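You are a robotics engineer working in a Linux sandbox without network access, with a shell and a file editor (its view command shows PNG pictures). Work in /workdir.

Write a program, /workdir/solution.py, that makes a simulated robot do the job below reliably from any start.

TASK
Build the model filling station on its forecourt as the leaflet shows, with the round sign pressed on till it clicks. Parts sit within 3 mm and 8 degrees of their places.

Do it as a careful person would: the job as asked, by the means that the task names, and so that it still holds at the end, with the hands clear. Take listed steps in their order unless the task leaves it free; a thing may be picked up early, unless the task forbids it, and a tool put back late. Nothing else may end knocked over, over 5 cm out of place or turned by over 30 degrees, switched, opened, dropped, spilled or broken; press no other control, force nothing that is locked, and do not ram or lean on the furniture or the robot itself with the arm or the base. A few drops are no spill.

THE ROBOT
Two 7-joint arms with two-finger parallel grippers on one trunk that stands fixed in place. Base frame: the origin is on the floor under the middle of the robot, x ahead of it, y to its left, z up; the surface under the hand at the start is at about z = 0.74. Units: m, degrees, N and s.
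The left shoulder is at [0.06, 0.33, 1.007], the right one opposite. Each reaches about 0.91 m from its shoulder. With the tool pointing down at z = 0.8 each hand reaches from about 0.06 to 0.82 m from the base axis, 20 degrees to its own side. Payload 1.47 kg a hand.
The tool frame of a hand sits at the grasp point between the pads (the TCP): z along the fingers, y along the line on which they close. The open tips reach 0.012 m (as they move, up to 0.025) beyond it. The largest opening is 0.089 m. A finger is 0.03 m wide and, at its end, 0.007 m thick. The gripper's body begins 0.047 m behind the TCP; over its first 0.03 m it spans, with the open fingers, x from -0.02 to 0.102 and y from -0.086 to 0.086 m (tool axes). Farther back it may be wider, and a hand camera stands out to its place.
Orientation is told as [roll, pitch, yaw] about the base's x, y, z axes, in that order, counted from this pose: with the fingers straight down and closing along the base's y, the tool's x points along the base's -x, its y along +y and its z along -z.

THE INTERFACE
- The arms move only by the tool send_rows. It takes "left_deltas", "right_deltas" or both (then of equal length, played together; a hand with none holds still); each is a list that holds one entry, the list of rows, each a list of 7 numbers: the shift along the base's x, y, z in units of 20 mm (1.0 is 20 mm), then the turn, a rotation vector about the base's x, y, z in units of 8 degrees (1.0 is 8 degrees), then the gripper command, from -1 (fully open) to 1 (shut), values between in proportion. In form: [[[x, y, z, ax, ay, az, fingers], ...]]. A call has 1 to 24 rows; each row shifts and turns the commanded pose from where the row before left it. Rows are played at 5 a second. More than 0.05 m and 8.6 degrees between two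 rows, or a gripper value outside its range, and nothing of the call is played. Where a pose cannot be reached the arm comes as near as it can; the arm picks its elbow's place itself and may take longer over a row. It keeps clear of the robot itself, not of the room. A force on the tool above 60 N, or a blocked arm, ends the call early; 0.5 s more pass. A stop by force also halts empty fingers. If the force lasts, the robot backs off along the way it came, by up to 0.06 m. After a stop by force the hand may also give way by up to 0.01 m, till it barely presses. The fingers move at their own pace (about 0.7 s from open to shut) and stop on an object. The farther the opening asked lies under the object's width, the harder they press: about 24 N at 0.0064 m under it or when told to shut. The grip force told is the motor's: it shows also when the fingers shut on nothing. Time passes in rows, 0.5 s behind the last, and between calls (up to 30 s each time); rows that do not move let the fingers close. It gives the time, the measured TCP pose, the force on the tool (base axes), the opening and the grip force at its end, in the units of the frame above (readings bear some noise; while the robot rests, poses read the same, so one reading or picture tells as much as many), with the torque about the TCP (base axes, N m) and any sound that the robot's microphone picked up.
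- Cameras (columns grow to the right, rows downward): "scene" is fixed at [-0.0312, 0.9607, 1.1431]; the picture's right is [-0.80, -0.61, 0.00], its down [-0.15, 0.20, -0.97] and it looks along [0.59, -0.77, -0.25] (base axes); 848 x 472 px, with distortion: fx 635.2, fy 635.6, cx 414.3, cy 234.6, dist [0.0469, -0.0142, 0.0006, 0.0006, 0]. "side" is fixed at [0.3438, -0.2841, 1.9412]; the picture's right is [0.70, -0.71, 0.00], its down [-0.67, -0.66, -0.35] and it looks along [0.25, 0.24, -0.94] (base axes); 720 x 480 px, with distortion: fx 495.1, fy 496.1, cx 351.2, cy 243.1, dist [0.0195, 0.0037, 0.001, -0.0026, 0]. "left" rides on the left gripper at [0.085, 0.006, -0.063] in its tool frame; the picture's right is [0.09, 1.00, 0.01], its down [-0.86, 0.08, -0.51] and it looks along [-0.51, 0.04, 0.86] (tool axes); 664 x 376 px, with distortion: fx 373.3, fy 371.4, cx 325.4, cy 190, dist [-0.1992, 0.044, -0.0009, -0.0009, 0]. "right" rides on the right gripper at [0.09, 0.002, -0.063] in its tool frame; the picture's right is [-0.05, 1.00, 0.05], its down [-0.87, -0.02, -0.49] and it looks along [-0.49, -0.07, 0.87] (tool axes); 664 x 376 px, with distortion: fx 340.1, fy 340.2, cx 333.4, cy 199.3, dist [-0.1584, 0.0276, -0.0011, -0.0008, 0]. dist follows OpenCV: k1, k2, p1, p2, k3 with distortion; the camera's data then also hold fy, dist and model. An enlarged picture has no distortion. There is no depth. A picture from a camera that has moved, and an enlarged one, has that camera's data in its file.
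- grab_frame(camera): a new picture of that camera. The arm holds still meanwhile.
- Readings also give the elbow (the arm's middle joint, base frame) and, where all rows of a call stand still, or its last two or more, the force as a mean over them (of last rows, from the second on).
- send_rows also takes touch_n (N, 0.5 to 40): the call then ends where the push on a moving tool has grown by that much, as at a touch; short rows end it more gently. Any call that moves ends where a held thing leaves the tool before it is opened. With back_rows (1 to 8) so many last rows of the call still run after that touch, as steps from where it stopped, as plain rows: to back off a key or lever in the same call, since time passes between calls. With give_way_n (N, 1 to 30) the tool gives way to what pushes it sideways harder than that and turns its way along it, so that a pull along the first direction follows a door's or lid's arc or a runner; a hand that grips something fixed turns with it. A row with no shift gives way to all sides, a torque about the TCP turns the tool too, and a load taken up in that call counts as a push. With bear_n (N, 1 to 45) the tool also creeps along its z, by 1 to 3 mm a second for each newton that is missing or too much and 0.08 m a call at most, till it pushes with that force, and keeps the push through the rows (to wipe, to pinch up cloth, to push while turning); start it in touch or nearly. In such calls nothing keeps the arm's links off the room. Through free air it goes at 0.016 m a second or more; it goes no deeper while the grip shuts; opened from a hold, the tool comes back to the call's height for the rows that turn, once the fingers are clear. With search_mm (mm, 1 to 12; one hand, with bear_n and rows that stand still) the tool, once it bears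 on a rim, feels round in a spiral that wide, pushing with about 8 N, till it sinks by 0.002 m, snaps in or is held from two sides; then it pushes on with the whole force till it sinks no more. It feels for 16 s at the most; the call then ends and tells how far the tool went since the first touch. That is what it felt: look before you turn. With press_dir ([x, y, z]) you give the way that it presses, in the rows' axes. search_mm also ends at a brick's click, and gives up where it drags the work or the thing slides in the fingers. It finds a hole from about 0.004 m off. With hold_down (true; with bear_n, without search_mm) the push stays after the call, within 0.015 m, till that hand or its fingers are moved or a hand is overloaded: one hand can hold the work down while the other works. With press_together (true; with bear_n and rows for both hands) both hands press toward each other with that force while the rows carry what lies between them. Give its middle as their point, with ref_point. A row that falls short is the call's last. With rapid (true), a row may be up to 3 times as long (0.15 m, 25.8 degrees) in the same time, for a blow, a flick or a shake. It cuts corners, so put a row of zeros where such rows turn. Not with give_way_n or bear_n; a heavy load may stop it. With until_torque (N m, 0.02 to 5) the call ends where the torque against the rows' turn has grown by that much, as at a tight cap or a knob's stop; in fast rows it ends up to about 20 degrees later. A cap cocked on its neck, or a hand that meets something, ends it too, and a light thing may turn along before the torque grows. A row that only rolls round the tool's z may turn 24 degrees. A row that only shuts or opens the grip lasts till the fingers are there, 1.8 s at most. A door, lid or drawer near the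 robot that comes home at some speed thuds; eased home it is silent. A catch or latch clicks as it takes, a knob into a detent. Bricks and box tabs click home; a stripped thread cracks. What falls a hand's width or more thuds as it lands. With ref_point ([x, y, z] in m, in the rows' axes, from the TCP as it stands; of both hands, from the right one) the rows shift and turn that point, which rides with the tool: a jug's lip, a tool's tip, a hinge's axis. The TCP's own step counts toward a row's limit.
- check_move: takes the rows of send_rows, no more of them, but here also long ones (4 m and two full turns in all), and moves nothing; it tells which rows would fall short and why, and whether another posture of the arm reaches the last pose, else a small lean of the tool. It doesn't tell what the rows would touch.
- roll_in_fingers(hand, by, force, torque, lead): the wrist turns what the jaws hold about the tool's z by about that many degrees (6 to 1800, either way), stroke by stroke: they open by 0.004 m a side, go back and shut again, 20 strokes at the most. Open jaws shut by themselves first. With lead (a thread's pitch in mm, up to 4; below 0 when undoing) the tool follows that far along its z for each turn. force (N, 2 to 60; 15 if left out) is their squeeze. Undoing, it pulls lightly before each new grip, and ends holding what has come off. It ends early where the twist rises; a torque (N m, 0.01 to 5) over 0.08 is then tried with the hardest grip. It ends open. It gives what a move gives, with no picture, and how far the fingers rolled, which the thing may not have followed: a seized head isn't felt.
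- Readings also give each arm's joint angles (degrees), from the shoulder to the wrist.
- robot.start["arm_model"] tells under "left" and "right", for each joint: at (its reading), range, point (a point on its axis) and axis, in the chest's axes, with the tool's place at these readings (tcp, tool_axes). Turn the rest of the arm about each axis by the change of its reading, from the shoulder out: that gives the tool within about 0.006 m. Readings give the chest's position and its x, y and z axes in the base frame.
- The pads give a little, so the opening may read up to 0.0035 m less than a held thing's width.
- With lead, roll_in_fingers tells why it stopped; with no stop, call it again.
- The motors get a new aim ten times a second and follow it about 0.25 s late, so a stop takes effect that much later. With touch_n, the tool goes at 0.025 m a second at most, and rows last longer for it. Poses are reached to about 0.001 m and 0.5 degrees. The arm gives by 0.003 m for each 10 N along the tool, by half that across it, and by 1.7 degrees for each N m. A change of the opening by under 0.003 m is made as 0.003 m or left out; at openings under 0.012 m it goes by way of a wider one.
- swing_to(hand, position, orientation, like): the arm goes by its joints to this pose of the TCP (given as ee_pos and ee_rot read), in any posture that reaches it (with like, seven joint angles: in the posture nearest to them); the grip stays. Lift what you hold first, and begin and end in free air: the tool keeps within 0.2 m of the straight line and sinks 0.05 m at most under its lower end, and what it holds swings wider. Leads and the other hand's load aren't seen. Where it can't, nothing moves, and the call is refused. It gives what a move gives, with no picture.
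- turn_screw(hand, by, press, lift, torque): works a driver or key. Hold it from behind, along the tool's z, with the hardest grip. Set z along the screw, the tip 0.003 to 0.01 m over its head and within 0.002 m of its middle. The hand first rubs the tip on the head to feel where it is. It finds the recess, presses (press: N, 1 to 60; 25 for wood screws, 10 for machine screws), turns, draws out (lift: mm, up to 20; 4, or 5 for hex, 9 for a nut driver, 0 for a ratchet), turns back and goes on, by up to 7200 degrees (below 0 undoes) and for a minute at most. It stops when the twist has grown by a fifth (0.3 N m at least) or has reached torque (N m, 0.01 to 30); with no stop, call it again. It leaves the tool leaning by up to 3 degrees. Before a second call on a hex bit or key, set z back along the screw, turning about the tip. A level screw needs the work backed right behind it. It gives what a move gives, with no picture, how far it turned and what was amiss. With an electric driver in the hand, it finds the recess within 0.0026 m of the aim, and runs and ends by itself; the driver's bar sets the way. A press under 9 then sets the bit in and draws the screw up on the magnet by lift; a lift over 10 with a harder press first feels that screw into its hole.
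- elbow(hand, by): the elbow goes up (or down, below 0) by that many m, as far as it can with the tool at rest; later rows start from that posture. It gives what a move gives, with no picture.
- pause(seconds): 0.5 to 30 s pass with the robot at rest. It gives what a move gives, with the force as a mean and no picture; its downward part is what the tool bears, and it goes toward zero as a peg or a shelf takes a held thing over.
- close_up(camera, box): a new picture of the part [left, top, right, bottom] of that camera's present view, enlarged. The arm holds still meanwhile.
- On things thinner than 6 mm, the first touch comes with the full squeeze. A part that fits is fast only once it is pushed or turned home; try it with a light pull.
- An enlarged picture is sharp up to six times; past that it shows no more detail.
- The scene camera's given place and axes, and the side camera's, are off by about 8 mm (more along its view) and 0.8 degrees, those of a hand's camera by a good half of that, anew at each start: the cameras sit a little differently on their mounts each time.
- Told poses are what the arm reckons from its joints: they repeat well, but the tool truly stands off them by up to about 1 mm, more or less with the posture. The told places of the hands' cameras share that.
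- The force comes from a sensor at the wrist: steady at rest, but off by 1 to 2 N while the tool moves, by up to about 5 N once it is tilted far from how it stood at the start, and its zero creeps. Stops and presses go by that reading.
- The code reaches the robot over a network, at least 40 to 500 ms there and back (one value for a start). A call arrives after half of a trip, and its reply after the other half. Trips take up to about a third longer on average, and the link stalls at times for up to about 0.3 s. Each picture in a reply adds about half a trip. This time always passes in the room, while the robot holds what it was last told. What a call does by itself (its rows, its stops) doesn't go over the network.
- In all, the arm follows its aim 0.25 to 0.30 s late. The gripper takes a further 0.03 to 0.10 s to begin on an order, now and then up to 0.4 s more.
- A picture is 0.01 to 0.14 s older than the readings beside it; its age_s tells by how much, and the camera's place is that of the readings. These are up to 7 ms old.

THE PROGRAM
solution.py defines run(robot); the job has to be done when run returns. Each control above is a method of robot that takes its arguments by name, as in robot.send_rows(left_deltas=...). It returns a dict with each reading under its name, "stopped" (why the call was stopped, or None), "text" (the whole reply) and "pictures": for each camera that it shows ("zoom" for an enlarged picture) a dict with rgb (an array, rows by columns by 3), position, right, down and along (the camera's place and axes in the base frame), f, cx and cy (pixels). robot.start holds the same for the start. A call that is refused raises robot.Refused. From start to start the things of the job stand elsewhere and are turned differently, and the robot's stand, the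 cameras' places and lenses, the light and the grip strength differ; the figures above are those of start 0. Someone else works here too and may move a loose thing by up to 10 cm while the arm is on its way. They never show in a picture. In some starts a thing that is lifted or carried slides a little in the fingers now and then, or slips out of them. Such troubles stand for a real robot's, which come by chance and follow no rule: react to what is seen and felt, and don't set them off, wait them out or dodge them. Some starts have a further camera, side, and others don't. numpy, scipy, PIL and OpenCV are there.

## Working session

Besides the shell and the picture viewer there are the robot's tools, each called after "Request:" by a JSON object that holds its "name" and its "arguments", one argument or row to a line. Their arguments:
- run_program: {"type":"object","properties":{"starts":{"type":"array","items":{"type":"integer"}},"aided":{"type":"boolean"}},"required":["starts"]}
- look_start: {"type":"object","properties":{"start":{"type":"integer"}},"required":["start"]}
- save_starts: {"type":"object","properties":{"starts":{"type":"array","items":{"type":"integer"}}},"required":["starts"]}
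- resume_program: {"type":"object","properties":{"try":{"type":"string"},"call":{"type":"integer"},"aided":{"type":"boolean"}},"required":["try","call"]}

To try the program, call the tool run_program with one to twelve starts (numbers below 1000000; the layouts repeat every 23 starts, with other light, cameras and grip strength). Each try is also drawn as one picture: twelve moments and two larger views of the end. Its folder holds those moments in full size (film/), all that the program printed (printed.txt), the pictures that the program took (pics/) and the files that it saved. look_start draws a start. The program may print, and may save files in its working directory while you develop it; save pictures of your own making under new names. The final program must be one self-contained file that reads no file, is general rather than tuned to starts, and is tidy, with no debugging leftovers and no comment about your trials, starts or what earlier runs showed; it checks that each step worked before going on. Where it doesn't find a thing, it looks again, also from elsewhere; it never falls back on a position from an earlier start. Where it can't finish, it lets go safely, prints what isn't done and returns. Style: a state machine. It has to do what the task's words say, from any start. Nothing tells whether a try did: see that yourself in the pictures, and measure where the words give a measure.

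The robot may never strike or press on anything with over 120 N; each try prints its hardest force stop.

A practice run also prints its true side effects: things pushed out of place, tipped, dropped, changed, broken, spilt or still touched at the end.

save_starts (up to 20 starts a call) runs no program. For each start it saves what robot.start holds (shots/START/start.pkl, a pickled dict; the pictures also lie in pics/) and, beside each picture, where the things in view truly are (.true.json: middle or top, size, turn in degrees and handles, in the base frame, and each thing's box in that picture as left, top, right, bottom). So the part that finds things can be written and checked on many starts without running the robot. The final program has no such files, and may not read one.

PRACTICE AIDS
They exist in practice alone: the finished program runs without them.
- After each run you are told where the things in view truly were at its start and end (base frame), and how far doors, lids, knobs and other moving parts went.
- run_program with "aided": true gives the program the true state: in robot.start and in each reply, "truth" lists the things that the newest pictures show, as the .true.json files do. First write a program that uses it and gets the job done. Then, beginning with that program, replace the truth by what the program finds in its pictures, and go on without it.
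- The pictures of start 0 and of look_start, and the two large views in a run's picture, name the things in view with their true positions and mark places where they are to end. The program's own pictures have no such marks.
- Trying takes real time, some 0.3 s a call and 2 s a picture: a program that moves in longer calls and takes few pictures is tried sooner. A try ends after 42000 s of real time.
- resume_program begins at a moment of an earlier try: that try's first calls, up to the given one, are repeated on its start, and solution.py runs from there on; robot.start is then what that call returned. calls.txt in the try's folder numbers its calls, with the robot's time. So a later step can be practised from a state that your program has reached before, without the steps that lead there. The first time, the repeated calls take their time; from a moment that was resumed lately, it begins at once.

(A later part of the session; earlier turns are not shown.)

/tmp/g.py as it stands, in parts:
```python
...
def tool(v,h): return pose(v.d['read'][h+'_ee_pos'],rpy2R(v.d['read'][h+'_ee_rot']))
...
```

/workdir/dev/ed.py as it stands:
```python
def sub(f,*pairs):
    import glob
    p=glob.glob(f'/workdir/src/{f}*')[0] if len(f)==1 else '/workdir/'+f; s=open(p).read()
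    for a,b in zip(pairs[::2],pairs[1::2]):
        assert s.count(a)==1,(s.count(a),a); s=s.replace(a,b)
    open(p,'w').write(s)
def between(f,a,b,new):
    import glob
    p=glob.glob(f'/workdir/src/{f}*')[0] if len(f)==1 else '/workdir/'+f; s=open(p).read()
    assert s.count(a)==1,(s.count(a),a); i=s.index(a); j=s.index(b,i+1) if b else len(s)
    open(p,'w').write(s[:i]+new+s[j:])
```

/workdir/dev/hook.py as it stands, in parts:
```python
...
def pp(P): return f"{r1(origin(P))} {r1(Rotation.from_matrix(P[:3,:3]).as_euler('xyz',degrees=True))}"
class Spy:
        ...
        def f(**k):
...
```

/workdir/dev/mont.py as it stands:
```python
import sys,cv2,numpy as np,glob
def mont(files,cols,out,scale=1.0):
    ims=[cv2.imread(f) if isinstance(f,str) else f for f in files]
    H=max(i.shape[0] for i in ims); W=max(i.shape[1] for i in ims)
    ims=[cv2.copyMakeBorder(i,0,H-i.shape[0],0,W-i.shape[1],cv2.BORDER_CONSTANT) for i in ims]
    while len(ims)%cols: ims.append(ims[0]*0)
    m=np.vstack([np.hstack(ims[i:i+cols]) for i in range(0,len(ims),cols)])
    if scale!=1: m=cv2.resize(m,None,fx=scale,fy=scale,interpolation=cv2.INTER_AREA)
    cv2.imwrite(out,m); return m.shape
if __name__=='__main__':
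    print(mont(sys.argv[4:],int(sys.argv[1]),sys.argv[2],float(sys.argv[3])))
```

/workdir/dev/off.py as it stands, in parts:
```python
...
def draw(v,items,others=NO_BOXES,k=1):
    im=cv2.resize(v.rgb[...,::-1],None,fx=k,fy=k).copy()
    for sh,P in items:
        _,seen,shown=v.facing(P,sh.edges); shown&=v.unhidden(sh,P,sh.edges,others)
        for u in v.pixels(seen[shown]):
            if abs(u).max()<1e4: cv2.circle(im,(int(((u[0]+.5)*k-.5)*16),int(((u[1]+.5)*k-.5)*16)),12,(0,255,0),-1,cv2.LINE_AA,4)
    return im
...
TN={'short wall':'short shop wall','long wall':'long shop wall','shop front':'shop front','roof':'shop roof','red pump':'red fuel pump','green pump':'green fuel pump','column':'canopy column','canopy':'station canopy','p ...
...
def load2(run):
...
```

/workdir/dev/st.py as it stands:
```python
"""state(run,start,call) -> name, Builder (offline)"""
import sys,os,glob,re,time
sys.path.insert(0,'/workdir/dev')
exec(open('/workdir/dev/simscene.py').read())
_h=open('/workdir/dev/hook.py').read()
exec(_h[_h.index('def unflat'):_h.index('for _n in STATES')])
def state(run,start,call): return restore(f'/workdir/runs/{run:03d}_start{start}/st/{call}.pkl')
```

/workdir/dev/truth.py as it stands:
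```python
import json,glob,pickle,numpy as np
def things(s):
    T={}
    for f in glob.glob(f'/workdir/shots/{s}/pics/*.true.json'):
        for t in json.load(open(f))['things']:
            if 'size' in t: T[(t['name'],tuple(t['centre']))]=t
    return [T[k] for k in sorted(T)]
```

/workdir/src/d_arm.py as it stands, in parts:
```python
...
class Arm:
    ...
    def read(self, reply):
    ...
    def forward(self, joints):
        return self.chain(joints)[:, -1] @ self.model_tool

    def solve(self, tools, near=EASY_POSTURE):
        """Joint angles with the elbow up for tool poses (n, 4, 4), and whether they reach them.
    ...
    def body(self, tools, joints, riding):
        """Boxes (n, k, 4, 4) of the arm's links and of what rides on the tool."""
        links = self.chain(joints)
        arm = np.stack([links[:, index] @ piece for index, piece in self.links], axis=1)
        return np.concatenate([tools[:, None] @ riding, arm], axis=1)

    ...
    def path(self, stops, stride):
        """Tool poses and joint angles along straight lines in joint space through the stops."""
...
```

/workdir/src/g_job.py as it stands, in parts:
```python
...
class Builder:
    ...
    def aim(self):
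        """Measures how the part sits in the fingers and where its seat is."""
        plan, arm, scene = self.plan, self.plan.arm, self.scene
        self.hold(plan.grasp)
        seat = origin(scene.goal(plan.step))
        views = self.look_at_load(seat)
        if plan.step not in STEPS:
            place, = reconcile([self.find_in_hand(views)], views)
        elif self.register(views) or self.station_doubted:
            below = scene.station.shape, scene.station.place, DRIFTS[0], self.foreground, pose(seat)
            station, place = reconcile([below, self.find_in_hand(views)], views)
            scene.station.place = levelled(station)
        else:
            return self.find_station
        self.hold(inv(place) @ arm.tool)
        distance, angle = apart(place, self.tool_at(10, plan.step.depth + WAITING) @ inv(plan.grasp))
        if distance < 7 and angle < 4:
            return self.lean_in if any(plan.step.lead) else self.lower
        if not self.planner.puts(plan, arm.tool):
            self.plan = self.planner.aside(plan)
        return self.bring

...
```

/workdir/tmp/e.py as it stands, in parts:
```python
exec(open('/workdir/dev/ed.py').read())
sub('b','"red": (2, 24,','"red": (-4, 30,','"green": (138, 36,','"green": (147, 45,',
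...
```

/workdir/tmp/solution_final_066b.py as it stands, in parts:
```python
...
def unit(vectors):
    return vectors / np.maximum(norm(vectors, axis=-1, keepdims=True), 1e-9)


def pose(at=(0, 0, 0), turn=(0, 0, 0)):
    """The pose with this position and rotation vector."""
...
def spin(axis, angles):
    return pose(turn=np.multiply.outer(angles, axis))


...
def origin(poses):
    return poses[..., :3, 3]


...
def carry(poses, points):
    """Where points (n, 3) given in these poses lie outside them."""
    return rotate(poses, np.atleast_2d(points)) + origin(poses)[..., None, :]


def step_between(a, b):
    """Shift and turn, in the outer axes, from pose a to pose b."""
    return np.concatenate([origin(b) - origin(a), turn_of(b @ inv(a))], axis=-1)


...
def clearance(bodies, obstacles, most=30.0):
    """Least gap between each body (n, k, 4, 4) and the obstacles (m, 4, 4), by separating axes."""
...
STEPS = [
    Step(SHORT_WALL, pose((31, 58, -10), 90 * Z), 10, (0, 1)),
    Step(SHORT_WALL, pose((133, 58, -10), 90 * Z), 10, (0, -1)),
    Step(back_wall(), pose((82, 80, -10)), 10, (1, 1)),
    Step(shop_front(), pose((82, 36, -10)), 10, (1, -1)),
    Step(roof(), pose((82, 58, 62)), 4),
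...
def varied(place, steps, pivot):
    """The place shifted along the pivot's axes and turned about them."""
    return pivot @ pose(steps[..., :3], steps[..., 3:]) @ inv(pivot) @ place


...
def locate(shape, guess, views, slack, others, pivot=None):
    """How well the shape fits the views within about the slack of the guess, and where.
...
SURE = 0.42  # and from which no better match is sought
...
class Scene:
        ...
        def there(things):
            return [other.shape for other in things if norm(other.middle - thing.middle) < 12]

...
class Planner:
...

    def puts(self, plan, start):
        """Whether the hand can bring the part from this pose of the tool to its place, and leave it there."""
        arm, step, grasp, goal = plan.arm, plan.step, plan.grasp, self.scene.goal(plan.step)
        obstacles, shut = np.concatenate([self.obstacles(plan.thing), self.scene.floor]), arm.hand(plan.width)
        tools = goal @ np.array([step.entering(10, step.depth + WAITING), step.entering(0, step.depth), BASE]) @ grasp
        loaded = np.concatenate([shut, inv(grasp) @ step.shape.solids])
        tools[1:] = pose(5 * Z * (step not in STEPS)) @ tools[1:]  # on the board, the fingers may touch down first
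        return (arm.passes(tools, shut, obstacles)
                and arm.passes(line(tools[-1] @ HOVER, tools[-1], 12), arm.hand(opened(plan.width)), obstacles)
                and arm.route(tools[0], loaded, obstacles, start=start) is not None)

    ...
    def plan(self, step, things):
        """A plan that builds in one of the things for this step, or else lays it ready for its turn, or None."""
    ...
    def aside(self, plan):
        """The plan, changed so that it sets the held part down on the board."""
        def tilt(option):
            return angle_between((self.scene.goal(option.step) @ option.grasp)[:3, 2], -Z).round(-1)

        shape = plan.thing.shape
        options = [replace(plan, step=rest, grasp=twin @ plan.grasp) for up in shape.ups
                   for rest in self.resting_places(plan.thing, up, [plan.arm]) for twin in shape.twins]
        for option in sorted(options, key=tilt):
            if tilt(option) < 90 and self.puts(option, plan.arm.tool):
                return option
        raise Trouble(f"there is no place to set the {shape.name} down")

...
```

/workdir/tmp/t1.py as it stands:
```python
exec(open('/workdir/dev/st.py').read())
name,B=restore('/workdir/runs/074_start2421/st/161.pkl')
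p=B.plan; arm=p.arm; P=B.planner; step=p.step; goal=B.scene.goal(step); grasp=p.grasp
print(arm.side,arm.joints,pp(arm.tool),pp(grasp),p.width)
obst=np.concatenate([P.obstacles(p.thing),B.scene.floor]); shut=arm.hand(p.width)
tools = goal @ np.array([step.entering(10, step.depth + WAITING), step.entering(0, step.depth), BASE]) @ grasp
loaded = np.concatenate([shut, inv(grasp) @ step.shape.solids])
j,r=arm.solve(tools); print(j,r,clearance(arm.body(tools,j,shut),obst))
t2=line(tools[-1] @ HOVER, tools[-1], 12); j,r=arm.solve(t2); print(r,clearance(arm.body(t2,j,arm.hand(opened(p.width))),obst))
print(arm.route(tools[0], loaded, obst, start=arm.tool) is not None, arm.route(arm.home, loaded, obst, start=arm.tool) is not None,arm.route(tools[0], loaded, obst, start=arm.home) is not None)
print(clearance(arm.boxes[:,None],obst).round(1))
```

```bash
cd /workdir && export OMP_NUM_THREADS=1 && cat >> tmp/t1.py <<'EOF'
first,ok=arm.solve(arm.tool[None]); print(first,ok,pp(arm.forward(first)[0]))
first2,ok=arm.solve(arm.tool[None],arm.joints); print(first2,ok,pp(arm.forward(first2)[0]))
T,J=arm.path(np.array([first[0],first[0]-4*np.eye(7)[1]]),14); print(clearance(arm.body(T,J,loaded),obst))
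EOF
python3 tmp/t1.py | tail -3
```

```text
[[ 36.85137876  69.23808965   0.          32.         -17.18886359  67.97754985  46.06143859]] [False] [708.3 -82.4 851.7] [-175.2  -19.1    3.4]
[[ 36.85445306  69.34883373   0.          30.98978838 -17.1785798   68.0672452   46.0361031 ]] [ True] [710.7 -84.2 858.4] [-175.8  -19.7    3.6]
[-4.74330206  8.79900961 22.40964959 30.         30.        ]
```

```bash
cd /workdir && python3 - <<'EOF'
exec(open('dev/ed.py').read())
sub('f','''    def puts(self, plan, start):
        """Whether the hand can bring the part from this pose of the tool to its place, and leave it there."""''',
'''    def puts(self, plan, start=None):
        """Whether the hand can bring the part from where it is, or from this pose, to its place and leave it there."""''',
'self.puts(option, plan.arm.tool)','self.puts(option)')
sub('g','self.planner.puts(plan, arm.tool)','self.planner.puts(plan)')
EOF
n=$(grep -n "not to be seen in the hand" runs/074_start2420/log.txt | head -1 | cut -d: -f1); sed -n "$((n-25)),$((n+90))p" runs/074_start2420/log.txt | grep -v "swing_to\|forecourt" | awk '!/locate/ || $(NF-6)>0.15' | cut -c1-150
```

```text
   #155 t311.4 send_rows l 8  F [-0.1, 0.2, -2.5] w 9.6  
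== bring call 155 real 522
   #156 t315.9 send_rows l 4 {'touch_n': 6} F [-0.5, -0.2, -2.3] w 9.6  
   #159 t328.1 send_rows l 12 {'touch_n': 6} F [-1.4, 0.0, -1.5] w 9.6  
== aim call 159 real 540
   picture 40 left
   picture 41 right
   locate short wall [40, 41] 0.20 [0.5, 0.5, -4.1] [0.3, 8.0, -0.1]
   locate short wall [40, 41] 0.19 [-0.6, 0.5, -5.3] [0.3, 1.2, -0.2]
   locate short wall [40, 41] 0.21 [-0.2, 0.5, -4.6] [0.2, -13.1, -0.2]
   locate short wall [40, 41] 0.19 [-4.8, 0.5, -2.6] [0.2, -12.4, -0.3]
   locate short wall [40, 41] 0.25 [-7.4, 0.4, 9.4] [-0.1, 1.3, -0.2]
   locate short wall [40, 41] 0.16 [-4.3, 0.5, -0.7] [0.2, 2.1, -0.2]
   locate short wall [40, 41] 0.18 [-9.4, 0.4, -2.6] [0.3, -16.6, -0.1]
   locate short wall [40, 41] 0.17 [-6.8, 0.4, -5.8] [0.1, -18.3, -0.0]
!! Trouble('the short wall is not to be seen in the hand')
== recover call 162 real 547
   #163 t333.9 send_rows l 1  off [0.3, -9.9, 26.1] [3.8, -0.1, -0.0] F [-1.4, 0.2, -1.3] w 9.6  
== retry call 163 real 549
== aim call 163 real 549
   picture 42 left
   picture 43 right
   locate short wall [42, 43] 0.19 [-0.5, 0.5, -5.4] [0.4, 15.3, 0.1]
   locate short wall [42, 43] 0.25 [-0.2, 0.6, -6.3] [0.3, 2.9, -0.1]
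   locate short wall [42, 43] 0.18 [-0.3, 0.5, -5.6] [0.4, -14.2, -0.1]
   locate short wall [42, 43] 0.23 [-0.0, 0.5, -6.4] [0.3, -28.0, -0.2]
   locate short wall [42, 43] 0.18 [-5.6, 0.5, -1.0] [0.3, -28.7, -0.4]
   locate short wall [42, 43] 0.39 [-8.9, 0.3, 12.1] [-0.1, -2.8, 0.1]
   reconcile [0.0, -0.0, 0.0] [0.0, 0.0, 0.0] [0.1, 0.0, -0.1] [-0.0, 0.0, -0.0]
== bring call 166 real 555
   #168 t343.4 send_rows l 6 {'touch_n': 6} F [-1.5, -0.1, -1.5] w 9.6  
   #170 t347.1 send_rows l 4 {'touch_n': 6} F [-2.0, -0.3, -2.0] w 9.6  
== aim call 170 real 566
   picture 44 left
   picture 45 right
   locate short wall [44, 45] 0.40 [0.1, -0.3, -0.2] [0.6, 0.2, 0.4]
   locate short wall [44, 45] 0.40 [0.1, -0.3, -0.2] [0.6, 0.2, 0.4]
   locate short wall [44, 45] 0.21 [15.6, -0.1, -2.3] [0.4, 9.8, -0.1]
   locate short wall [44, 45] 0.21 [9.0, -0.1, -7.2] [0.3, 4.3, -0.3]
   locate short wall [44, 45] 0.41 [-0.1, -0.1, -0.0] [-0.5, 30.2, -0.8]
   locate short wall [44, 45] 0.40 [0.1, -0.3, -0.2] [0.6, 15.2, 0.5]
   locate short wall [44, 45] 0.41 [-0.1, -0.1, -0.0] [-0.5, 0.3, -0.6]
   locate short wall [44, 45] 0.41 [-1.1, -0.2, 1.0] [-0.7, -14.8, -0.7]
   locate short wall [44, 45] 0.40 [0.1, -0.3, -0.2] [0.6, -29.8, 0.0]
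   reconcile [-0.0, -0.0, 0.0] [0.0, 0.0, -0.0] [-0.0, -0.0, -0.0] [0.1, 0.0, 0.0]
== lean_in call 173 real 573
   #174 t353.5 send_rows l 4 {'touch_n': 6} off [0.9, -5.5, 12.6] [3.9, -0.2, -0.0] F [-1.4, 0.6, -0.8] w 9.6  
   #175 t355.3 send_rows l 5 {'touch_n': 2.5} off [-0.8, 2.2, 12.7] [4.2, 0.2, 0.0] F [-2.1, 0.0, -1.6] w 9.6  
   #176 t356.3 send_rows l 1  off [-0.1, 1.2, 12.2] [4.2, 0.2, 0.0] F [-2.1, 0.4, -1.2] w 9.6  
   #177 t357.4 send_rows l 1  off [0.6, 2.1, 12.2] [4.2, 0.2, 0.0] F [-1.7, 0.1, -1.5] w 9.6  
   #178 t358.4 send_rows l 1  off [-1.0, 2.1, 12.6] [4.2, 0.2, -0.1] F [-1.8, 0.2, -1.5] w 9.6  
   #179 t359.6 send_rows l 1  off [0.5, 2.0, 13.3] [4.2, 0.2, 0.0] F [-1.8, 0.1, -1.1] w 9.6  
   #180 t362.2 send_rows l 9 {'touch_n': 2} off [0.6, 1.6, 6.5] [4.2, 0.2, -0.1] F [-1.3, -0.1, -1.0] w 9.6  
   #181 t365.6 send_rows l 13 {'bear_n': 3, 'give_way_n': 2} off [0.1, 1.8, -0.3] [4.8, -0.5, -0.0] F [-1.6, 0.6, 3.1] w 9.6  
   #182 t367.2 send_rows l 4  off [0.5, 0.8, -0.2] [0.0, -0.1, -0.1] F [-2.0, 0.5, 3.5] w 9.6  
== seat call 182 real 593
   #183 t368.7 send_rows l 3 {'touch_n': 3.5} off [0.5, 0.8, -0.2] [0.0, -0.2, -0.1] F [-2.4, 1.3, 5.2] w 9.6  
== let_go call 183 real 595
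   #184 t370.3 send_rows l 1  off [-0.0, 0.6, -0.3] [0.1, -0.3, -0.2] F [-1.8, -0.1, -1.0] w 19.6  
   #185 t373.8 send_rows l 13  F [-1.4, 0.2, -1.4] w 19.6  
== check call 185 real 601
   picture 46 left
   picture 47 right
   locate short wall [46, 47] 0.80 [-0.5, -0.1, 0.1] [0.2, 0.1, -0.0]
   locate short wall [46, 47] 0.80 [-0.5, 0.0, 0.1] [0.4, 0.1, -0.0]
== choose call 187 real 603
   picture 48 left
   picture 49 left
   picture 50 left
   review 2s missing [] 
     shop front 0.73 [670.1, 260.4, 752.9] [0.2, -0.6, 96.7] 
     long wall 0.70 [774.2, 272.3, 752.6] [0.1, 0.1, 96.7] 
     column 0.62 [799.9, -178.4, 753.0] [-2.9, 0.6, 5.2]
   PLAN long wall left w8.0 tilt 70/70 [14.1, 0.0, 86.8] [180.0, -70.0, 0.0] 
== approach call 196 real 624
   #197 t397.2 send_rows l 1  F [-0.4, -0.2, 0.1] w 19.6  
```

```bash
cd /workdir && n=$(grep -n "== missed call 332" runs/074_start2420/log.txt | head -1 | cut -d: -f1); sed -n "$((n-50)),$((n+80))p" runs/074_start2420/log.txt | grep -v "swing_to\|forecourt" | awk '!/locate/ || $(NF-6)>0.25' | cut -c1-150; cat src/c_vision.py | sed -n '/^def locate/,/^def reconcile/p'
```

```text
   picture 69 left
   locate shop front [69] 0.51 [-0.2, 0.1, 0.2] [0.0, 0.0, 0.0]
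== take call 304 real 898
   #305 t625.4 send_rows l 1  F [-0.8, -0.1, 0.7] w 18.0  
   #306 t629.4 send_rows l 16 {'touch_n': 4} F [-0.9, -0.2, 0.8] w 18.0  
   #307 t630.4 send_rows l 1  F [-0.8, -0.3, 0.9] w 18.0  
   #308 t631.6 send_rows l 1  F [-1.1, 0.1, 1.1] w 8.0  
   SLIDE shop front 13.3 of 25.8 -4.6
   #309 t632.9 send_rows l 1  F [-1.0, -0.2, 0.9] w 15.2  
   #310 t634.7 send_rows l 4  F [-1.0, 0.0, 0.3] w 15.2  
   #311 t635.9 send_rows l 1  F [-0.8, -0.1, 0.7] w 8.0  
    8.0
   #312 t638.3 send_rows l 8  F [-1.1, -0.2, -0.1] w 8.0  
== bring call 312 real 914
   #313 t641.5 send_rows l 5 {'touch_n': 6} F [-1.0, -0.7, -0.3] w 8.0  
   #318 t653.6 send_rows l 8 {'touch_n': 6} F [-0.6, -0.5, -2.0] w 8.0  
== aim call 318 real 932
   picture 70 left
   picture 71 right
   locate shop front [70, 71] 0.59 [-0.7, 0.4, 2.7] [0.7, -4.2, 0.4]
   locate shop front [70, 71] 0.64 [5.1, 0.6, -0.7] [0.8, -7.3, 0.4]
   locate shop front [70, 71] 0.64 [2.6, 0.8, 12.6] [0.0, 5.2, 0.2]
   reconcile [-0.0, -0.0, -0.0] [0.0, -0.0, -0.0] [0.1, 0.0, 0.0] [0.0, 0.0, 0.1]
== bring call 322 real 940
   #325 t667.5 send_rows l 4 {'touch_n': 6} F [-0.7, -0.6, -2.2] w 8.0  
   #327 t671.2 send_rows l 4 {'touch_n': 6} F [-0.8, -0.7, -2.0] w 8.0  
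== aim call 327 real 956
   picture 72 left
   picture 73 right
   locate shop front [72, 73] 0.58 [0.6, 0.2, 0.4] [0.1, 0.1, -0.2]
   locate shop front [72, 73] 0.61 [-1.2, 0.4, 8.8] [-0.7, 7.9, -0.6]
   locate shop front [72, 73] 0.57 [1.6, 0.3, 0.2] [0.1, -0.1, -0.2]
   reconcile [-0.0, -0.0, 0.0] [0.0, -0.0, 0.0] [0.0, -0.0, -0.0] [-0.0, 0.0, -0.0]
== lean_in call 331 real 966
   #332 t679.5 send_rows l 4 {'touch_n': 6} off [9.8, -8.4, 25.3] [4.1, 1.0, 0.2] F [0.5, -0.3, -1.1] w 8.0 stopped in row 4 (left hand): the force on
== missed call 332 real 969
   #333 t680.5 send_rows l 1  off [10.2, -8.6, 25.4] [4.1, 1.0, 0.1] F [0.4, -0.2, -1.3] w 8.0  
   #334 t681.6 send_rows l 1  off [10.7, -10.6, 26.0] [4.0, 0.9, 0.0] F [0.9, -0.4, -2.1] w 8.0  
== retry call 334 real 973
== aim call 334 real 973
   picture 74 left
   picture 75 right
   locate shop front [74, 75] 0.56 [1.1, -0.3, -0.7] [0.0, -0.4, -0.1]
   locate shop front [74, 75] 0.61 [2.6, 0.1, -3.2] [0.4, -2.8, -0.3]
   locate shop front [74, 75] 0.60 [1.7, -0.2, -1.0] [0.1, -0.7, -0.2]
   reconcile [-0.0, -0.0, -0.0] [0.0, -0.0, -0.0] [0.0, -0.0, -0.0] [-0.0, -0.0, -0.0]
== lean_in call 337 real 978
   #338 t686.2 send_rows l 5 {'touch_n': 6} off [9.6, -9.8, 26.2] [4.1, 1.4, 0.2] F [0.6, -0.9, -1.5] w 8.0 stopped in row 4 (left hand): the force on
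== missed call 338 real 981
   #339 t687.2 send_rows l 1  off [10.2, -10.9, 26.7] [3.7, 1.1, -0.3] F [0.6, -0.2, -0.7] w 8.0  
   #340 t688.2 send_rows l 1  off [9.9, -9.9, 26.1] [4.1, 1.5, 0.2] F [1.0, -0.5, -0.3] w 8.0  
== retry call 340 real 985
== aim call 340 real 985
   picture 76 left
   picture 77 right
   locate shop front [76, 77] 0.55 [1.0, 0.3, -0.2] [-0.0, -0.3, -0.1]
   locate shop front [76, 77] 0.56 [1.2, 0.3, -0.3] [-0.0, -0.4, -0.1]
   locate shop front [76, 77] 0.56 [1.3, 0.3, -0.3] [-0.0, -0.4, -0.1]
   reconcile [-0.0, -0.0, 0.0] [0.0, -0.0, 0.0] [0.1, 0.0, -0.0] [-0.0, -0.0, -0.0]
== lean_in call 343 real 991
   #344 t692.8 send_rows l 5 {'touch_n': 6} off [10.2, -10.1, 27.1] [4.0, 1.3, 0.3] F [0.6, -0.3, 0.0] w 8.0 stopped in row 3 (left hand): the force o
== missed call 344 real 995
   #345 t693.8 send_rows l 1  off [10.7, -10.4, 27.1] [4.0, 1.3, 0.3] F [0.4, -0.9, 1.8] w 8.0  
   #346 t694.8 send_rows l 1  off [11.0, -10.5, 27.5] [4.3, 1.1, -0.3] F [0.4, -1.3, 3.1] w 8.0  
== retry call 346 real 998
== bring call 346 real 999
   #349 t707.2 send_rows l 13 {'touch_n': 6} F [-0.6, -0.3, -2.4] w 8.0  
   #352 t712.9 send_rows l 4 {'touch_n': 6} F [-1.1, -0.6, 1.0] w 8.0  
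== aim call 352 real 1028
   picture 78 left
   picture 79 right
   locate shop front [78, 79] 0.53 [-1.0, 0.1, 1.2] [0.2, 0.9, 0.1]
   locate shop front [78, 79] 0.53 [-1.3, 0.2, 1.2] [0.3, 1.0, 0.0]
   locate shop front [78, 79] 0.54 [-1.8, -0.1, 3.8] [-0.2, 3.3, 0.2]
   reconcile [-0.0, -0.1, 0.1] [0.2, 0.0, -0.1]
== lower call 356 real 1040
   #357 t720.5 send_rows l 10 {'touch_n': 4} off [0.6, 0.7, 17.3] [0.5, -0.6, 0.3] F [0.4, -0.2, -0.4] w 8.0 stopped in row 5 (left hand): the force o
== seat call 357 real 1044
   #358 t722.2 send_rows l 15 {'touch_n': 3.5} off [0.6, 0.6, 17.3] [0.5, -0.6, 0.3] F [0.7, -0.2, -1.0] w 8.0 stopped in row 5 (left hand): the force
== let_go call 358 real 1047
   #359 t723.5 send_rows l 1  off [0.3, 0.4, 17.3] [0.4, -0.5, 0.3] F [0.8, -0.5, -1.5] w 18.0  
   #360 t726.9 send_rows l 13  F [-0.7, -0.6, -1.6] w 18.0  
== choose call 360 real 1052
   picture 80 left
   picture 81 left
   picture 82 left
   review 1s missing [] 
     shop front 0.79 [786.4, 135.2, 752.9] [0.1, -0.0, -83.3]
   PLAN shop front left w8.0 tilt 30/30 [-13.9, -0.0, 72.1] [180.0, -30.0, 0.0] 
== approach call 369 real 1071
   #370 t745.8 send_rows l 1  F [-1.2, -0.5, -0.2] w 18.0  
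   #373 t751.8 send_rows l 4 {'touch_n': 6} F [-0.3, -0.7, -0.8] w 18.0  
   picture 83 left
   locate shop front [83] 0.51 [-0.3, 0.4, 0.3] [-0.0, -0.0, 0.1]
== take call 374 real 1080
   #375 t753.4 send_rows l 1  F [-0.2, -0.7, -1.0] w 18.0  
def locate(shape, guess, views, slack, others, pivot=None):
    """How well the shape fits the views within about the slack of the guess, and where.

    Ever smaller random steps find its colours, then its edges are laid on those in the pictures.
    """
    pivot = pose(carry(guess, shape.middle)[0]) if pivot is None else pivot
    step, cameras = np.zeros(6), [view.camera for view in views]
    for scale in (1, 0.7, 0.5, 0.35, 0.25, 0.17, 0.12):
        steps = step + RANDOM.normal(size=(160, 6)) * slack * RANDOM.integers(0, 3, (160, 6)) * scale / 2
        steps[0] = step
        scores = likeness(shape, varied(guess, steps, pivot), views, others, 200)
        step = steps[np.argmax(scores / (1 + 0.005 * np.square(steps / slack).sum(1)))]
    for reach in (2.0, 1.2, 0.7, 0.5):
        matches = [match_edges(shape, varied(guess, step, pivot), view, reach, others) for view in views]
        step = least_errors(lambda step: misfits(varied(guess, step, pivot), cameras, matches),
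                            step, slack, 0.35 * reach)
    place = varied(guess, step, pivot)
    return likeness(shape, place[None], views, others)[0], place


def reconcile(items, views):
```

```bash
cd /workdir && cat dev/simscene.py | head -60; cat dev/dg.py | head -40; sed -n 1,60p src/c_vision.py; nproc; ls runs/*/shots.pkl | tail -50 | tr '\n' ' '
```

```text
"""truth scenes for offline planning"""
exec(open('/workdir/dev/off.py').read())
SH={s.shape.name:s.shape for s in STEPS}
def true_things(tr):
    out=[]
    for n,sh in SH.items():
        for t in tr:
            if t['name']!=TN[n]: continue
            R=spin(Z,t['yaw']+90*(n=='short wall'))@(spin(X,90) if t['tilt']>45 else BASE)
            out.append(Thing(sh,pose(np.array(t['centre'])*1000)@R@pose(-sh.middle)))
    return out
def truth_scene(s):
    st=pickle.load(open(f'/workdir/shots/{s}/start.pkl','rb')); rob=types.SimpleNamespace(start=st)
    arms=[Arm(rob,h) for h in('left','right')]; tr=things(s); nm={t['name']:t for t in tr}
    if 'plaster forecourt' in nm: f=nm['plaster forecourt']; F=pose(np.array(f['centre'])*1000+[0,0,6],Z*f['yaw'])
    else: return None,None
    sc=Scene.__new__(Scene); sc.station=Thing(forecourt(),F); sc.table=F@pose((0,30,-24)); sc.board=sc.table@box(350,160,(0,8))[None]; sc.leaflet=Thing(leaflet(),F@pose((366,188,-24)))
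    sc.built=[]; sc.heaps=NO_BOXES; sc.overlooked=[]; sc.loose=true_things(tr)
    return sc,arms
"""dg.py run start [fromCall toCall] : compact story"""
import sys,re
r,s=sys.argv[1:3]; a,b=(int(x) for x in (sys.argv[3:5] or (0,99999)))
call=0; last={}; pics=[]; out=[]; part=''
for l in open(f'/workdir/runs/{int(r):03d}_start{s}/log.txt'):
    m=re.match(r'== (\w+) call (\d+)',l)
    if m: call=int(m[2]); st=m[1]
    mm=re.match(r'     ([a-z ]+) (\d\.\d\d \[.*)',l)
    if mm: last[mm[1]]=last.get(mm[1],[])[-1:]+[re.sub(r'(\d\d)\.\d\b|(?<=[\[ -]\d)\.\d\b',r'\1',mm[2].strip()).replace(', ',',')]
    if l.startswith('   picture'): pics.append(l.split()[1])
    if not a<=call<=b: continue
    if m and st in('missed','drag','set_down','inspect','find_station','press','straighten','give_up','survey'): print(f'{st}@{call}',end=' ')
    if 'PLAN' in l:
        part=re.match(r'   PLAN ([a-z ]+) (left|right)',l)[1]
        print(f'\n{call} p{pics[-1]}',re.sub(r'\.\d\b','',l.strip()[5:]).replace(', ',','),'<',last.get(part,[''])[-1 - (part in('short wall','column')):],end=' ')
    if l.startswith('!!'): print('!!'+l[12:60].strip(),end=' ')
    if 'DROP' in l: print('DROP',re.sub(r'\.\d\b','',l[l.index('['):l.index(']')+1]),end=' ')
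print()


# ---------------------------------------------------------------------------- vision

RANDOM = np.random.default_rng(0)


def camera_pose(picture):
    return frame(picture["position"], [picture["right"], picture["down"], picture["along"]])


def features(rgb):
    """For each pixel: how well it fits each colour, then the doubled direction of its edge."""
    def within(value, low, high, soft):
        return np.clip(np.minimum(value - low, high - value) / soft + 0.5, 0, 1)

    hue, saturation, brightness = cv2.split(cv2.cvtColor(rgb / 255, cv2.COLOR_RGB2HSV))
    layers = [within((hue - middle + 180) % 360 - 180, -spread, spread, 10)
              * within(saturation, *saturations, 0.16) * within(brightness, *brightnesses, 0.12)
              for middle, spread, saturations, brightnesses in COLOURS.values()]
    layers[CHANNEL["steel"]] *= 1 - within(hue, 80, 190, 10) * within(saturation, 0.2, 2, 0.1)  # not the green table
    layers[CHANNEL["steel"]] *= 1 - layers[CHANNEL["board"]]
    layers[CHANNEL["yellow"]] = np.maximum(layers[CHANNEL["yellow"]], within(brightness, 0.9, 2, 0.06)
                                           * within(hue, 30, 125, 10) * within(saturation, 0.06, 2, 0.04))  # bleached by light
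    brightness = cv2.GaussianBlur(brightness, (0, 0), 1) + 0.01
    dim = within(brightness / cv2.morphologyEx(brightness, cv2.MORPH_CLOSE, np.ones((27, 27))), -1, 0.9, 0.08)
    layers[CHANNEL["opening"]] = np.max([layers[CHANNEL["opening"]], layers[CHANNEL["dark"]], dim], axis=0)
    layers[CHANNEL["blank"]] *= 1 - dim
    smooth = np.sqrt(cv2.GaussianBlur(rgb, (0, 0), 0.7) + 10)
    across, down = (cv2.Sobel(smooth, -1, *order, scale=1 / 8) for order in ((1, 0), (0, 1)))
    strength = (across ** 2 + down ** 2).sum(-1) + 0.08
    for doubled in (down ** 2 - across ** 2, -2 * across * down):
        layers.append(cv2.GaussianBlur(doubled.sum(-1) / strength, (0, 0), 1.5))
    return np.float16(cv2.GaussianBlur(np.stack(layers, axis=-1), (0, 0), 0.6))


def balancing(whites):
    """The gains that make these pixels colourless."""
    white = np.median(whites, axis=0)
    return white.mean() / white


class View:
    """A picture from a hand's camera of things at about this depth."""

    def __init__(self, picture, arm, depth):
        self.arm, self.told = arm, camera_pose(picture)
        self.focal, self.centre = picture["f"], np.array([picture["cx"], picture["cy"]])
        self.rgb = picture["rgb"]
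        self.glare = (self.rgb.min(-1) > 240).mean()
        palest = self.rgb[self.rgb.min(-1) >= np.percentile(self.rgb.min(-1), 90)]
        rgb = np.float32(self.rgb * (balancing(palest) if arm.gains is None else arm.gains))
        self.size = np.array(rgb.shape[1::-1])
        self.image = cv2.GaussianBlur(255 * (rgb / 255) ** 1.6, (0, 0), 0.8)
        self.hand = arm.tool @ finger_boxes(arm.width)
        self.shrink = min(1.0, depth / self.focal / 0.6)
        self.features = features(cv2.resize(rgb, None, fx=self.shrink, fy=self.shrink,
                                            interpolation=cv2.INTER_AREA))
        self.free = np.zeros(self.features.shape[:2], np.uint8)
        self.free[1:-1, 1:-1] = 1
2
runs/049_start1031/shots.pkl runs/050_start1027/shots.pkl runs/050_start1029/shots.pkl runs/050_start1030/shots.pkl runs/050_start1031/shots.pkl runs/050_start1032/shots.pkl runs/051_start1033/shots.pkl runs/051_start1034/shots.pkl runs/051_start1035/shots.pkl runs/051_start1036/shots.pkl runs/051_start1037/shots.pkl runs/052_start1033/shots.pkl runs/052_start1034/shots.pkl runs/052_start1035/shots.pkl runs/052_start1036/shots.pkl runs/052_start1037/shots.pkl runs/053_start1038/shots.pkl runs/053_start1039/shots.pkl runs/053_start1040/shots.pkl runs/053_start1041/shots.pkl runs/053_start1042/shots.pkl runs/054_start2396/shots.pkl runs/054_start2402/shots.pkl runs/054_start2405/shots.pkl runs/054_start2411/shots.pkl runs/055_start2394/shots.pkl runs/055_start2399/shots.pkl runs/055_start2404/shots.pkl runs/055_start2408/shots.pkl runs/057_start1043/shots.pkl runs/061_start1055/shots.pkl runs/063_start1059/shots.pkl runs/064_start1059/shots.pkl runs/064_start2412/shots.pkl runs/064_start2413/shots.pkl runs/064_start2414/shots.pkl runs/064_start2415/shots.pkl runs/065_start2412/shots.pkl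 runs/065_start2416/shots.pkl runs/065_start2417/shots.pkl runs/065_start2418/shots.pkl runs/065_start2419/shots.pkl runs/073_start1065/shots.pkl runs/073_start1070/shots.pkl runs/073_start1075/shots.pkl runs/073_start1076/shots.pkl runs/074_start2420/shots.pkl runs/074_start2421/shots.pkl runs/074_start2422/shots.pkl runs/074_start2424/shots.pkl 
```

```bash
cd /workdir && cat dev/off.py; grep -rn "def load2" -A14 dev/*.py | head -40
```

```text
"""offline helpers"""
import sys,glob,pickle,time,types; sys.path.insert(0,'/workdir/dev')
exec(''.join(open(f).read() for f in sorted(glob.glob('/workdir/src/*.py'))))
from truth import things
from mont import mont
np.set_printoptions(suppress=True,linewidth=200)
def load(run,gains=None):
    S,tr=pickle.load(open(run+'/shots.pkl','rb'))[:2]
    arms={h:types.SimpleNamespace(correction=np.eye(4),side=h,gains=np.array(gains or [1,1,1.])) for h in('left','right')}; V=[]
    for s in S:
        a=arms[s['side']]; a.tool=s['tool']; a.width=s['width']
        v=View(s,a,s.get('depth',(s['position'][2]*1000-770)/-s['along'][2])); v.tag=s['tag']; v.rgb=s['rgb']; V.append(v)
    return V,tr,arms
def draw(v,items,others=NO_BOXES,k=1):
    im=cv2.resize(v.rgb[...,::-1],None,fx=k,fy=k).copy()
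    for sh,P in items:
        _,seen,shown=v.facing(P,sh.edges); shown&=v.unhidden(sh,P,sh.edges,others)
        for u in v.pixels(seen[shown]):
            if abs(u).max()<1e4: cv2.circle(im,(int(((u[0]+.5)*k-.5)*16),int(((u[1]+.5)*k-.5)*16)),12,(0,255,0),-1,cv2.LINE_AA,4)
    return im
def pp(P): return f"{np.round(origin(P),1)} {np.round(Rotation.from_matrix(P[:3,:3]).as_euler('xyz',degrees=True),1)}"
def grid2(x,y,z,p): return np.stack(np.meshgrid(np.arange(*x,p),np.arange(*y,p),[z]),-1).reshape(-1,3).astype(float)
TN={'short wall':'short shop wall','long wall':'long shop wall','shop front':'shop front','roof':'shop roof','red pump':'red fuel pump','green pump':'green fuel pump','column':'canopy column','canopy':'station canopy','pole':'sign pole','sign':'round sign','taxi':'model taxi'}
def err(sh,P,tr):
    c=carry(P,sh.middle)[0]; T=[t for t in tr if t['name']==TN[sh.name]]
    if not T: return 'notruth'
    t=min(T,key=lambda t:norm(np.array(t['centre'])*1000-c)); yaw=np.degrees(np.arctan2(P[1,0],P[0,0])); per=360/len(sh.twins)
    if sh.name=='sign': per=180
    d=c-np.array(t['centre'])*1000; a=(yaw+90*(sh.name=='short wall')-t['yaw']+per/2)%per-per/2
    return ('ok ' if norm(d)<3.5 and abs(a)<5 else 'BAD')+f"{np.round(d,1)} {a:.0f} t{t['tilt']}"

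GAINS={0:[205,187,171],10:[210,197,179],13:[196,192,175],19:[194,182,170],2:[216,193,177],9:[189,181,178]}
GAINS={k:list(np.mean(v)/np.array(v)) for k,v in GAINS.items()}

def load2(run):
    S,tr,calls,start=pickle.load(open(glob.glob('/workdir/runs/'+run)[0]+'/shots.pkl','rb'))
    for s in S:
        if s['rgb'].ndim<3: s['rgb']=cv2.imdecode(s['rgb'],1)
    class L(dict):
        def __missing__(d,i):
            s=S[i]; a=types.SimpleNamespace(offset=s.get('offset',0*Z),correction=s['correction'],side=s['side'],gains=s['gains'],tool=s['tool'],width=s['width'])
            v=d[i]=View(s,a,s['depth']); v.tag=s['tag']; v.n=i; return v
    return L(),S,tr,calls,start
def trueF(tr):
    f=[t for t in tr if t['name']=='plaster forecourt'][0]; return pose(np.array(f['centre'])*1000+[0,0,6],Z*f['yaw'])
dev/off.py:35:def load2(run):
dev/off.py-36-    S,tr,calls,start=pickle.load(open(glob.glob('/workdir/runs/'+run)[0]+'/shots.pkl','rb'))
dev/off.py-37-    for s in S:
dev/off.py-38-        if s['rgb'].ndim<3: s['rgb']=cv2.imdecode(s['rgb'],1)
dev/off.py-39-    class L(dict):
dev/off.py-40-        def __missing__(d,i):
dev/off.py-41-            s=S[i]; a=types.SimpleNamespace(offset=s.get('offset',0*Z),correction=s['correction'],side=s['side'],gains=s['gains'],tool=s['tool'],width=s['width'])
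dev/off.py-42-            v=d[i]=View(s,a,s['depth']); v.tag=s['tag']; v.n=i; return v
dev/off.py-43-    return L(),S,tr,calls,start
dev/off.py-44-def trueF(tr):
dev/off.py-45-    f=[t for t in tr if t['name']=='plaster forecourt'][0]; return pose(np.array(f['centre'])*1000+[0,0,6],Z*f['yaw'])
```

```bash
cd /workdir && export OMP_NUM_THREADS=1 && cat > dev/inhand.py <<'EOF'
"""inhand.py run... : find_in_hand with and without a sunk guess, against the truth"""
exec(open('/workdir/dev/off.py').read())
SH={s.shape.name:s.shape for s in STEPS}
for run in sys.argv[1:]:
    V,S,tr,calls,_=load2(run); seen=set(); n=bad0=bad1=0
    for tag,name,built,guess,vs,slack,others,pads,s,P in calls:
        key=tuple(v[0] for v in vs)
        if tag!='aim' or name=='forecourt' or key in seen: continue
        seen.add(key); shape=SH[name]; views=[V[i] for i in key]
        for v,(i,told) in zip(views,vs): v.told=told
        across,play=slack[1],slack[3]
        def fit(slide,turn,guess=guess):
            score,place=locate(shape,varied(guess,np.r_[0,0,0,turn*Y],pads),views,(slide,across,slide,play,1.5*slide,play),others,pads)
            turned=step_between(guess,place)[3:]@pads[:3,1]
            return score*(1-0.02*slide)*max(1-(turned/13)**2,0.65),place
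        found=[fit(1.5,0),fit(7,0)]+([fit(7,0,guess@spin(Z,180))] if len(shape.twins)==1 else [])
        sunk=[fit(7,0,pose(-14*Z)@guess)]
        more=[fit(7,t) for t in range(-75,76,15)] if max(f[0] for f in found)<SURE else []
        a=max(found+more,key=lambda p:p[0]); b=max(found+sunk+(more if sunk[0][0]<SURE else []),key=lambda p:p[0])
        T=[np.array(t['centre'])*1000 for t in S[key[-1]]['truth'] if t['name']==TN[name]]
        e=lambda P:min(norm(carry(P,shape.middle)[0]-c) for c in T)
        n+=1; bad0+=e(a[1])>4; bad1+=e(b[1])>4
        if max(e(a[1]),e(b[1]))>4: print(run,key,name,f'guess {e(guess):.1f} old {a[0]:.2f} {e(a[1]):.1f} new {b[0]:.2f} {e(b[1]):.1f}',flush=True)
        for i in key: del V[i]
    print(run,n,bad0,bad1,flush=True)
EOF
(python3 dev/inhand.py 074_start2420 074_start2421 073_start1065 073_start1070 065_start2416 065_start2417 > tmp/ih1.txt 2>&1 &  python3 dev/inhand.py 074_start2422 074_start2424 073_start1075 073_start1076 065_start2412 065_start2418 > tmp/ih2.txt 2>&1; wait); cat tmp/ih1.txt tmp/ih2.txt
```

```text
074_start2420 (40, 41) short wall guess 118.3 old 0.12 123.2 new 0.32 115.0
074_start2420 (42, 43) short wall guess 118.3 old 0.32 115.1 new 0.32 115.1
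074_start2420 (44, 45) short wall guess 118.4 old 0.39 117.8 new 0.39 117.8
074_start2420 (70, 71) shop front guess 12.6 old 0.50 10.0 new 0.50 10.0
074_start2420 (72, 73) shop front guess 11.0 old 0.56 10.8 new 0.56 10.8
074_start2420 (74, 75) shop front guess 9.9 old 0.55 10.9 new 0.55 10.9
074_start2420 (76, 77) shop front guess 11.1 old 0.54 11.5 new 0.54 11.5
074_start2420 (78, 79) shop front guess 11.6 old 0.50 10.3 new 0.50 10.3
074_start2420 (146, 147) pole guess 7.3 old 0.51 1.1 new 0.54 4.7
074_start2420 31 8 9
074_start2421 (30, 31) short wall guess 16.1 old 0.31 14.0 new 0.38 1.1
074_start2421 (40, 41) short wall guess 118.6 old 0.26 118.1 new 0.42 115.0
074_start2421 (42, 43) short wall guess 115.1 old 0.51 115.2 new 0.51 115.2
074_start2421 (44, 45) short wall guess 115.2 old 0.52 115.0 new 0.52 115.0
074_start2421 (57, 58) short wall guess 226.6 old 0.85 226.0 new 0.85 226.0
074_start2421 (63, 64) short wall guess 117.6 old 0.59 117.3 new 0.59 117.3
074_start2421 (145, 146) pole guess 23.7 old 0.30 5.9 new 0.44 0.5
074_start2421 26 7 5
073_start1065 (38, 39) short wall guess 117.1 old 0.55 116.8 new 0.55 116.8
073_start1065 21 1 1
073_start1070 (38, 39) short wall guess 116.7 old 0.49 116.0 new 0.49 116.0
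073_start1070 14 1 1
065_start2416 15 0 0
065_start2417 15 0 0
074_start2422 (40, 41) short wall guess 119.1 old 0.45 115.2 new 0.45 115.2
074_start2422 (42, 43) short wall guess 117.8 old 0.51 118.5 new 0.51 118.5
074_start2422 24 2 2
074_start2424 22 0 0
073_start1075 14 0 0
073_start1076 (38, 39) short wall guess 118.4 old 0.64 117.7 new 0.64 117.7
073_start1076 (94, 95) column guess 138.2 old 0.64 136.8 new 0.64 136.8
073_start1076 16 2 2
065_start2412 (38, 39) short wall guess 117.7 old 0.40 117.6 new 0.40 117.6
065_start2412 (127, 128) column guess 138.4 old 0.34 139.1 new 0.34 139.1
065_start2412 15 2 2
065_start2418 (38, 39) short wall guess 118.4 old 0.58 118.2 new 0.58 118.2
065_start2418 14 1 1
```

```bash
cd /workdir && export OMP_NUM_THREADS=1 && cat > tmp/t2.py <<'EOF'
exec(open('/workdir/dev/off.py').read())
V,S,tr,calls,_=load2('074_start2420')
C=[c for c in calls if c[0]=='aim' and c[1]=='shop front' and c[4][0][0]==72]
sh=STEPS[3].shape; ims=[]
for c in C[:2]:
    for i,told in c[4]:
        V[i].told=told; im=draw(V[i],[(sh,c[9])],c[6]); ims.append(cv2.resize(im,(700,int(700*im.shape[0]/im.shape[1]))))
    print(c[8],carry(c[9],sh.middle),[t for t in S[73]['truth'] if t['name']=='shop front'])
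h=max(i.shape[0] for i in ims); ims=[np.pad(i,((0,h-i.shape[0]),(0,0),(0,0))) for i in ims]
cv2.imwrite('tmp/v2420.png',np.vstack([np.hstack(ims[:2]),np.hstack(ims[2:])]))
EOF
python3 tmp/t2.py
```

```text
0.580990836414834 [[685.2418058  -96.29971303 823.42119505]] [{'name': 'shop front', 'centre': [0.686, -0.099, 0.813], 'size': [0.11, 0.008, 0.076], 'yaw': -84.0, 'tilt': 8, 'foot_top_z': [0.768, 0.858]}]
0.6112410659002002 [[ 685.83302388 -102.2850019   816.42481724]] [{'name': 'shop front', 'centre': [0.686, -0.099, 0.813], 'size': [0.11, 0.008, 0.076], 'yaw': -84.0, 'tilt': 8, 'foot_top_z': [0.768, 0.858]}]
```

View /workdir/tmp/v2420.png

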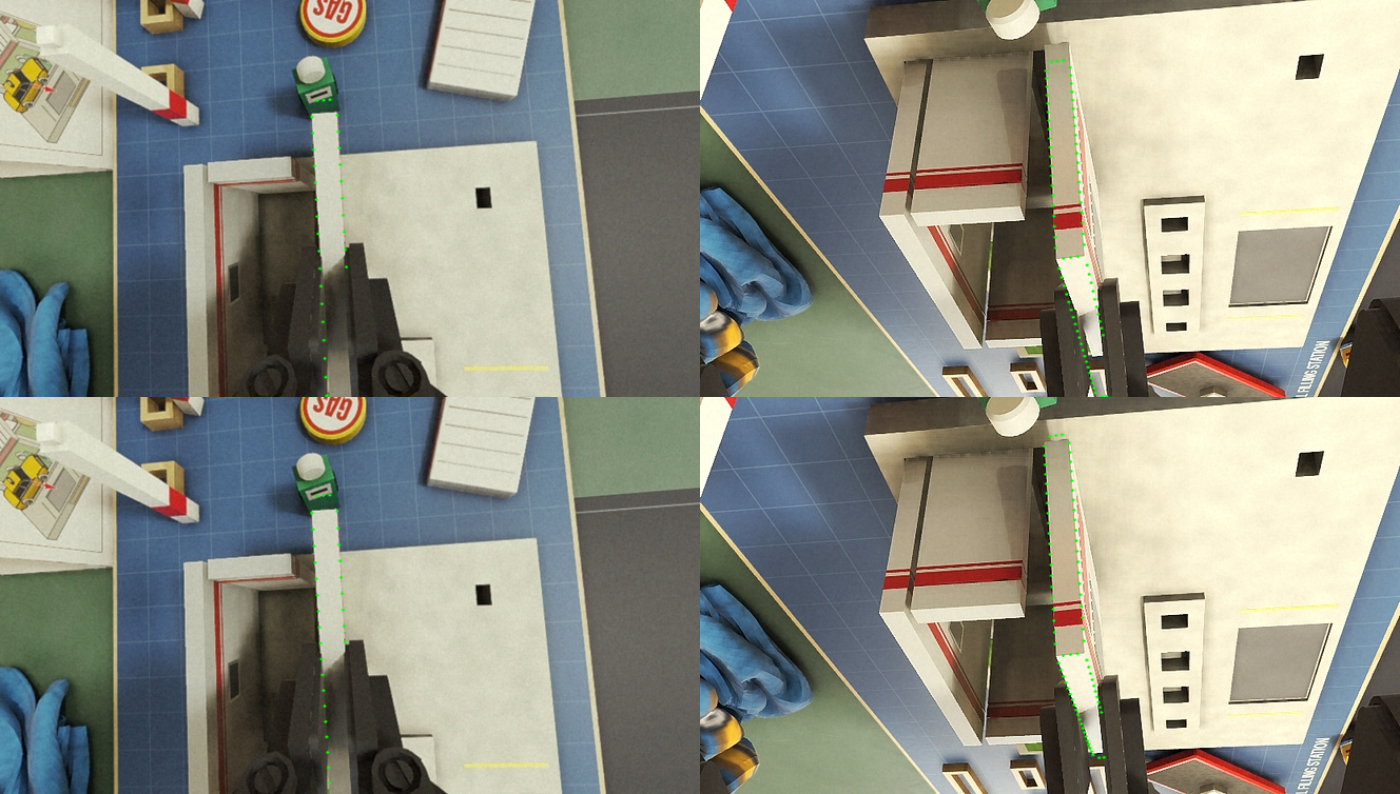

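```bash
cd /workdir && export OMP_NUM_THREADS=1 && cat > tmp/t3.py <<'EOF'
exec(open('/workdir/dev/off.py').read())
import collections,re
A=collections.defaultdict(list); M=[]
for run in sys.argv[1:]:
  for d in sorted(glob.glob('/workdir/runs/'+run+'/shots.pkl')):
    V,S,tr,calls,_=load2(d.split('/')[-2]); seen=set()
    log=open(d[:-9]+'log.txt').read()
    for tag,name,built,guess,vs,slack,others,pads,s,P in calls:
        key=tuple(v[0] for v in vs)
        if tag!='aim' or name=='forecourt' or key in seen or len(vs)<2: continue
        seen.add(key); ray=unit(origin(pads)-origin(vs[1][1])); a=int(np.degrees(np.arcsin(abs(ray@pads[:3,1]))))
        rest=re.findall(r'== (\w+)',log[log.index(f'picture {key[1]} '):])[:3]
        A[name].append(a)
        if rest and rest[0] in('lean_in','lower'): M.append((name,a,'missed' in rest))
for n in A: print(n,np.percentile(A[n],[10,25,50,75,90]),'misses at',[a for m,a,x in M if m==n and x],'of',sum(m==n for m,a,x in M))
EOF
python3 tmp/t3.py '05[3-7]*' '06*' '073*'
```

```text
short wall [ 2.2  6.  55.  60.  64. ] misses at [0, 0, 59, 58, 58] of 68
long wall [ 6.  9. 17. 34. 57.] misses at [16, 12, 10, 10, 10, 21, 21, 22] of 37
shop front [ 4.   4.5 32.  56.  63. ] misses at [23, 4, 49] of 32
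roof [ 1.5   4.25  6.   57.75 59.  ] misses at [] of 26
red pump [ 1.   5.   9.5 30.5 40. ] misses at [] of 26
green pump [ 4.    6.25 21.   34.75 48.7 ] misses at [12, 9, 10, 10] of 30
column [ 3.  8. 30. 58. 64.] misses at [] of 47
canopy [ 5.4 11.  32.  60.  60.6] misses at [] of 25
pole [ 4.1   7.5  41.   64.25 68.9 ] misses at [69, 68, 68, 11, 63] of 30
sign [16.  22.5 36.  54.  62. ] misses at [27, 36, 61] of 28
taxi [ 1.  2.  4.  9. 51.] misses at [] of 30
```

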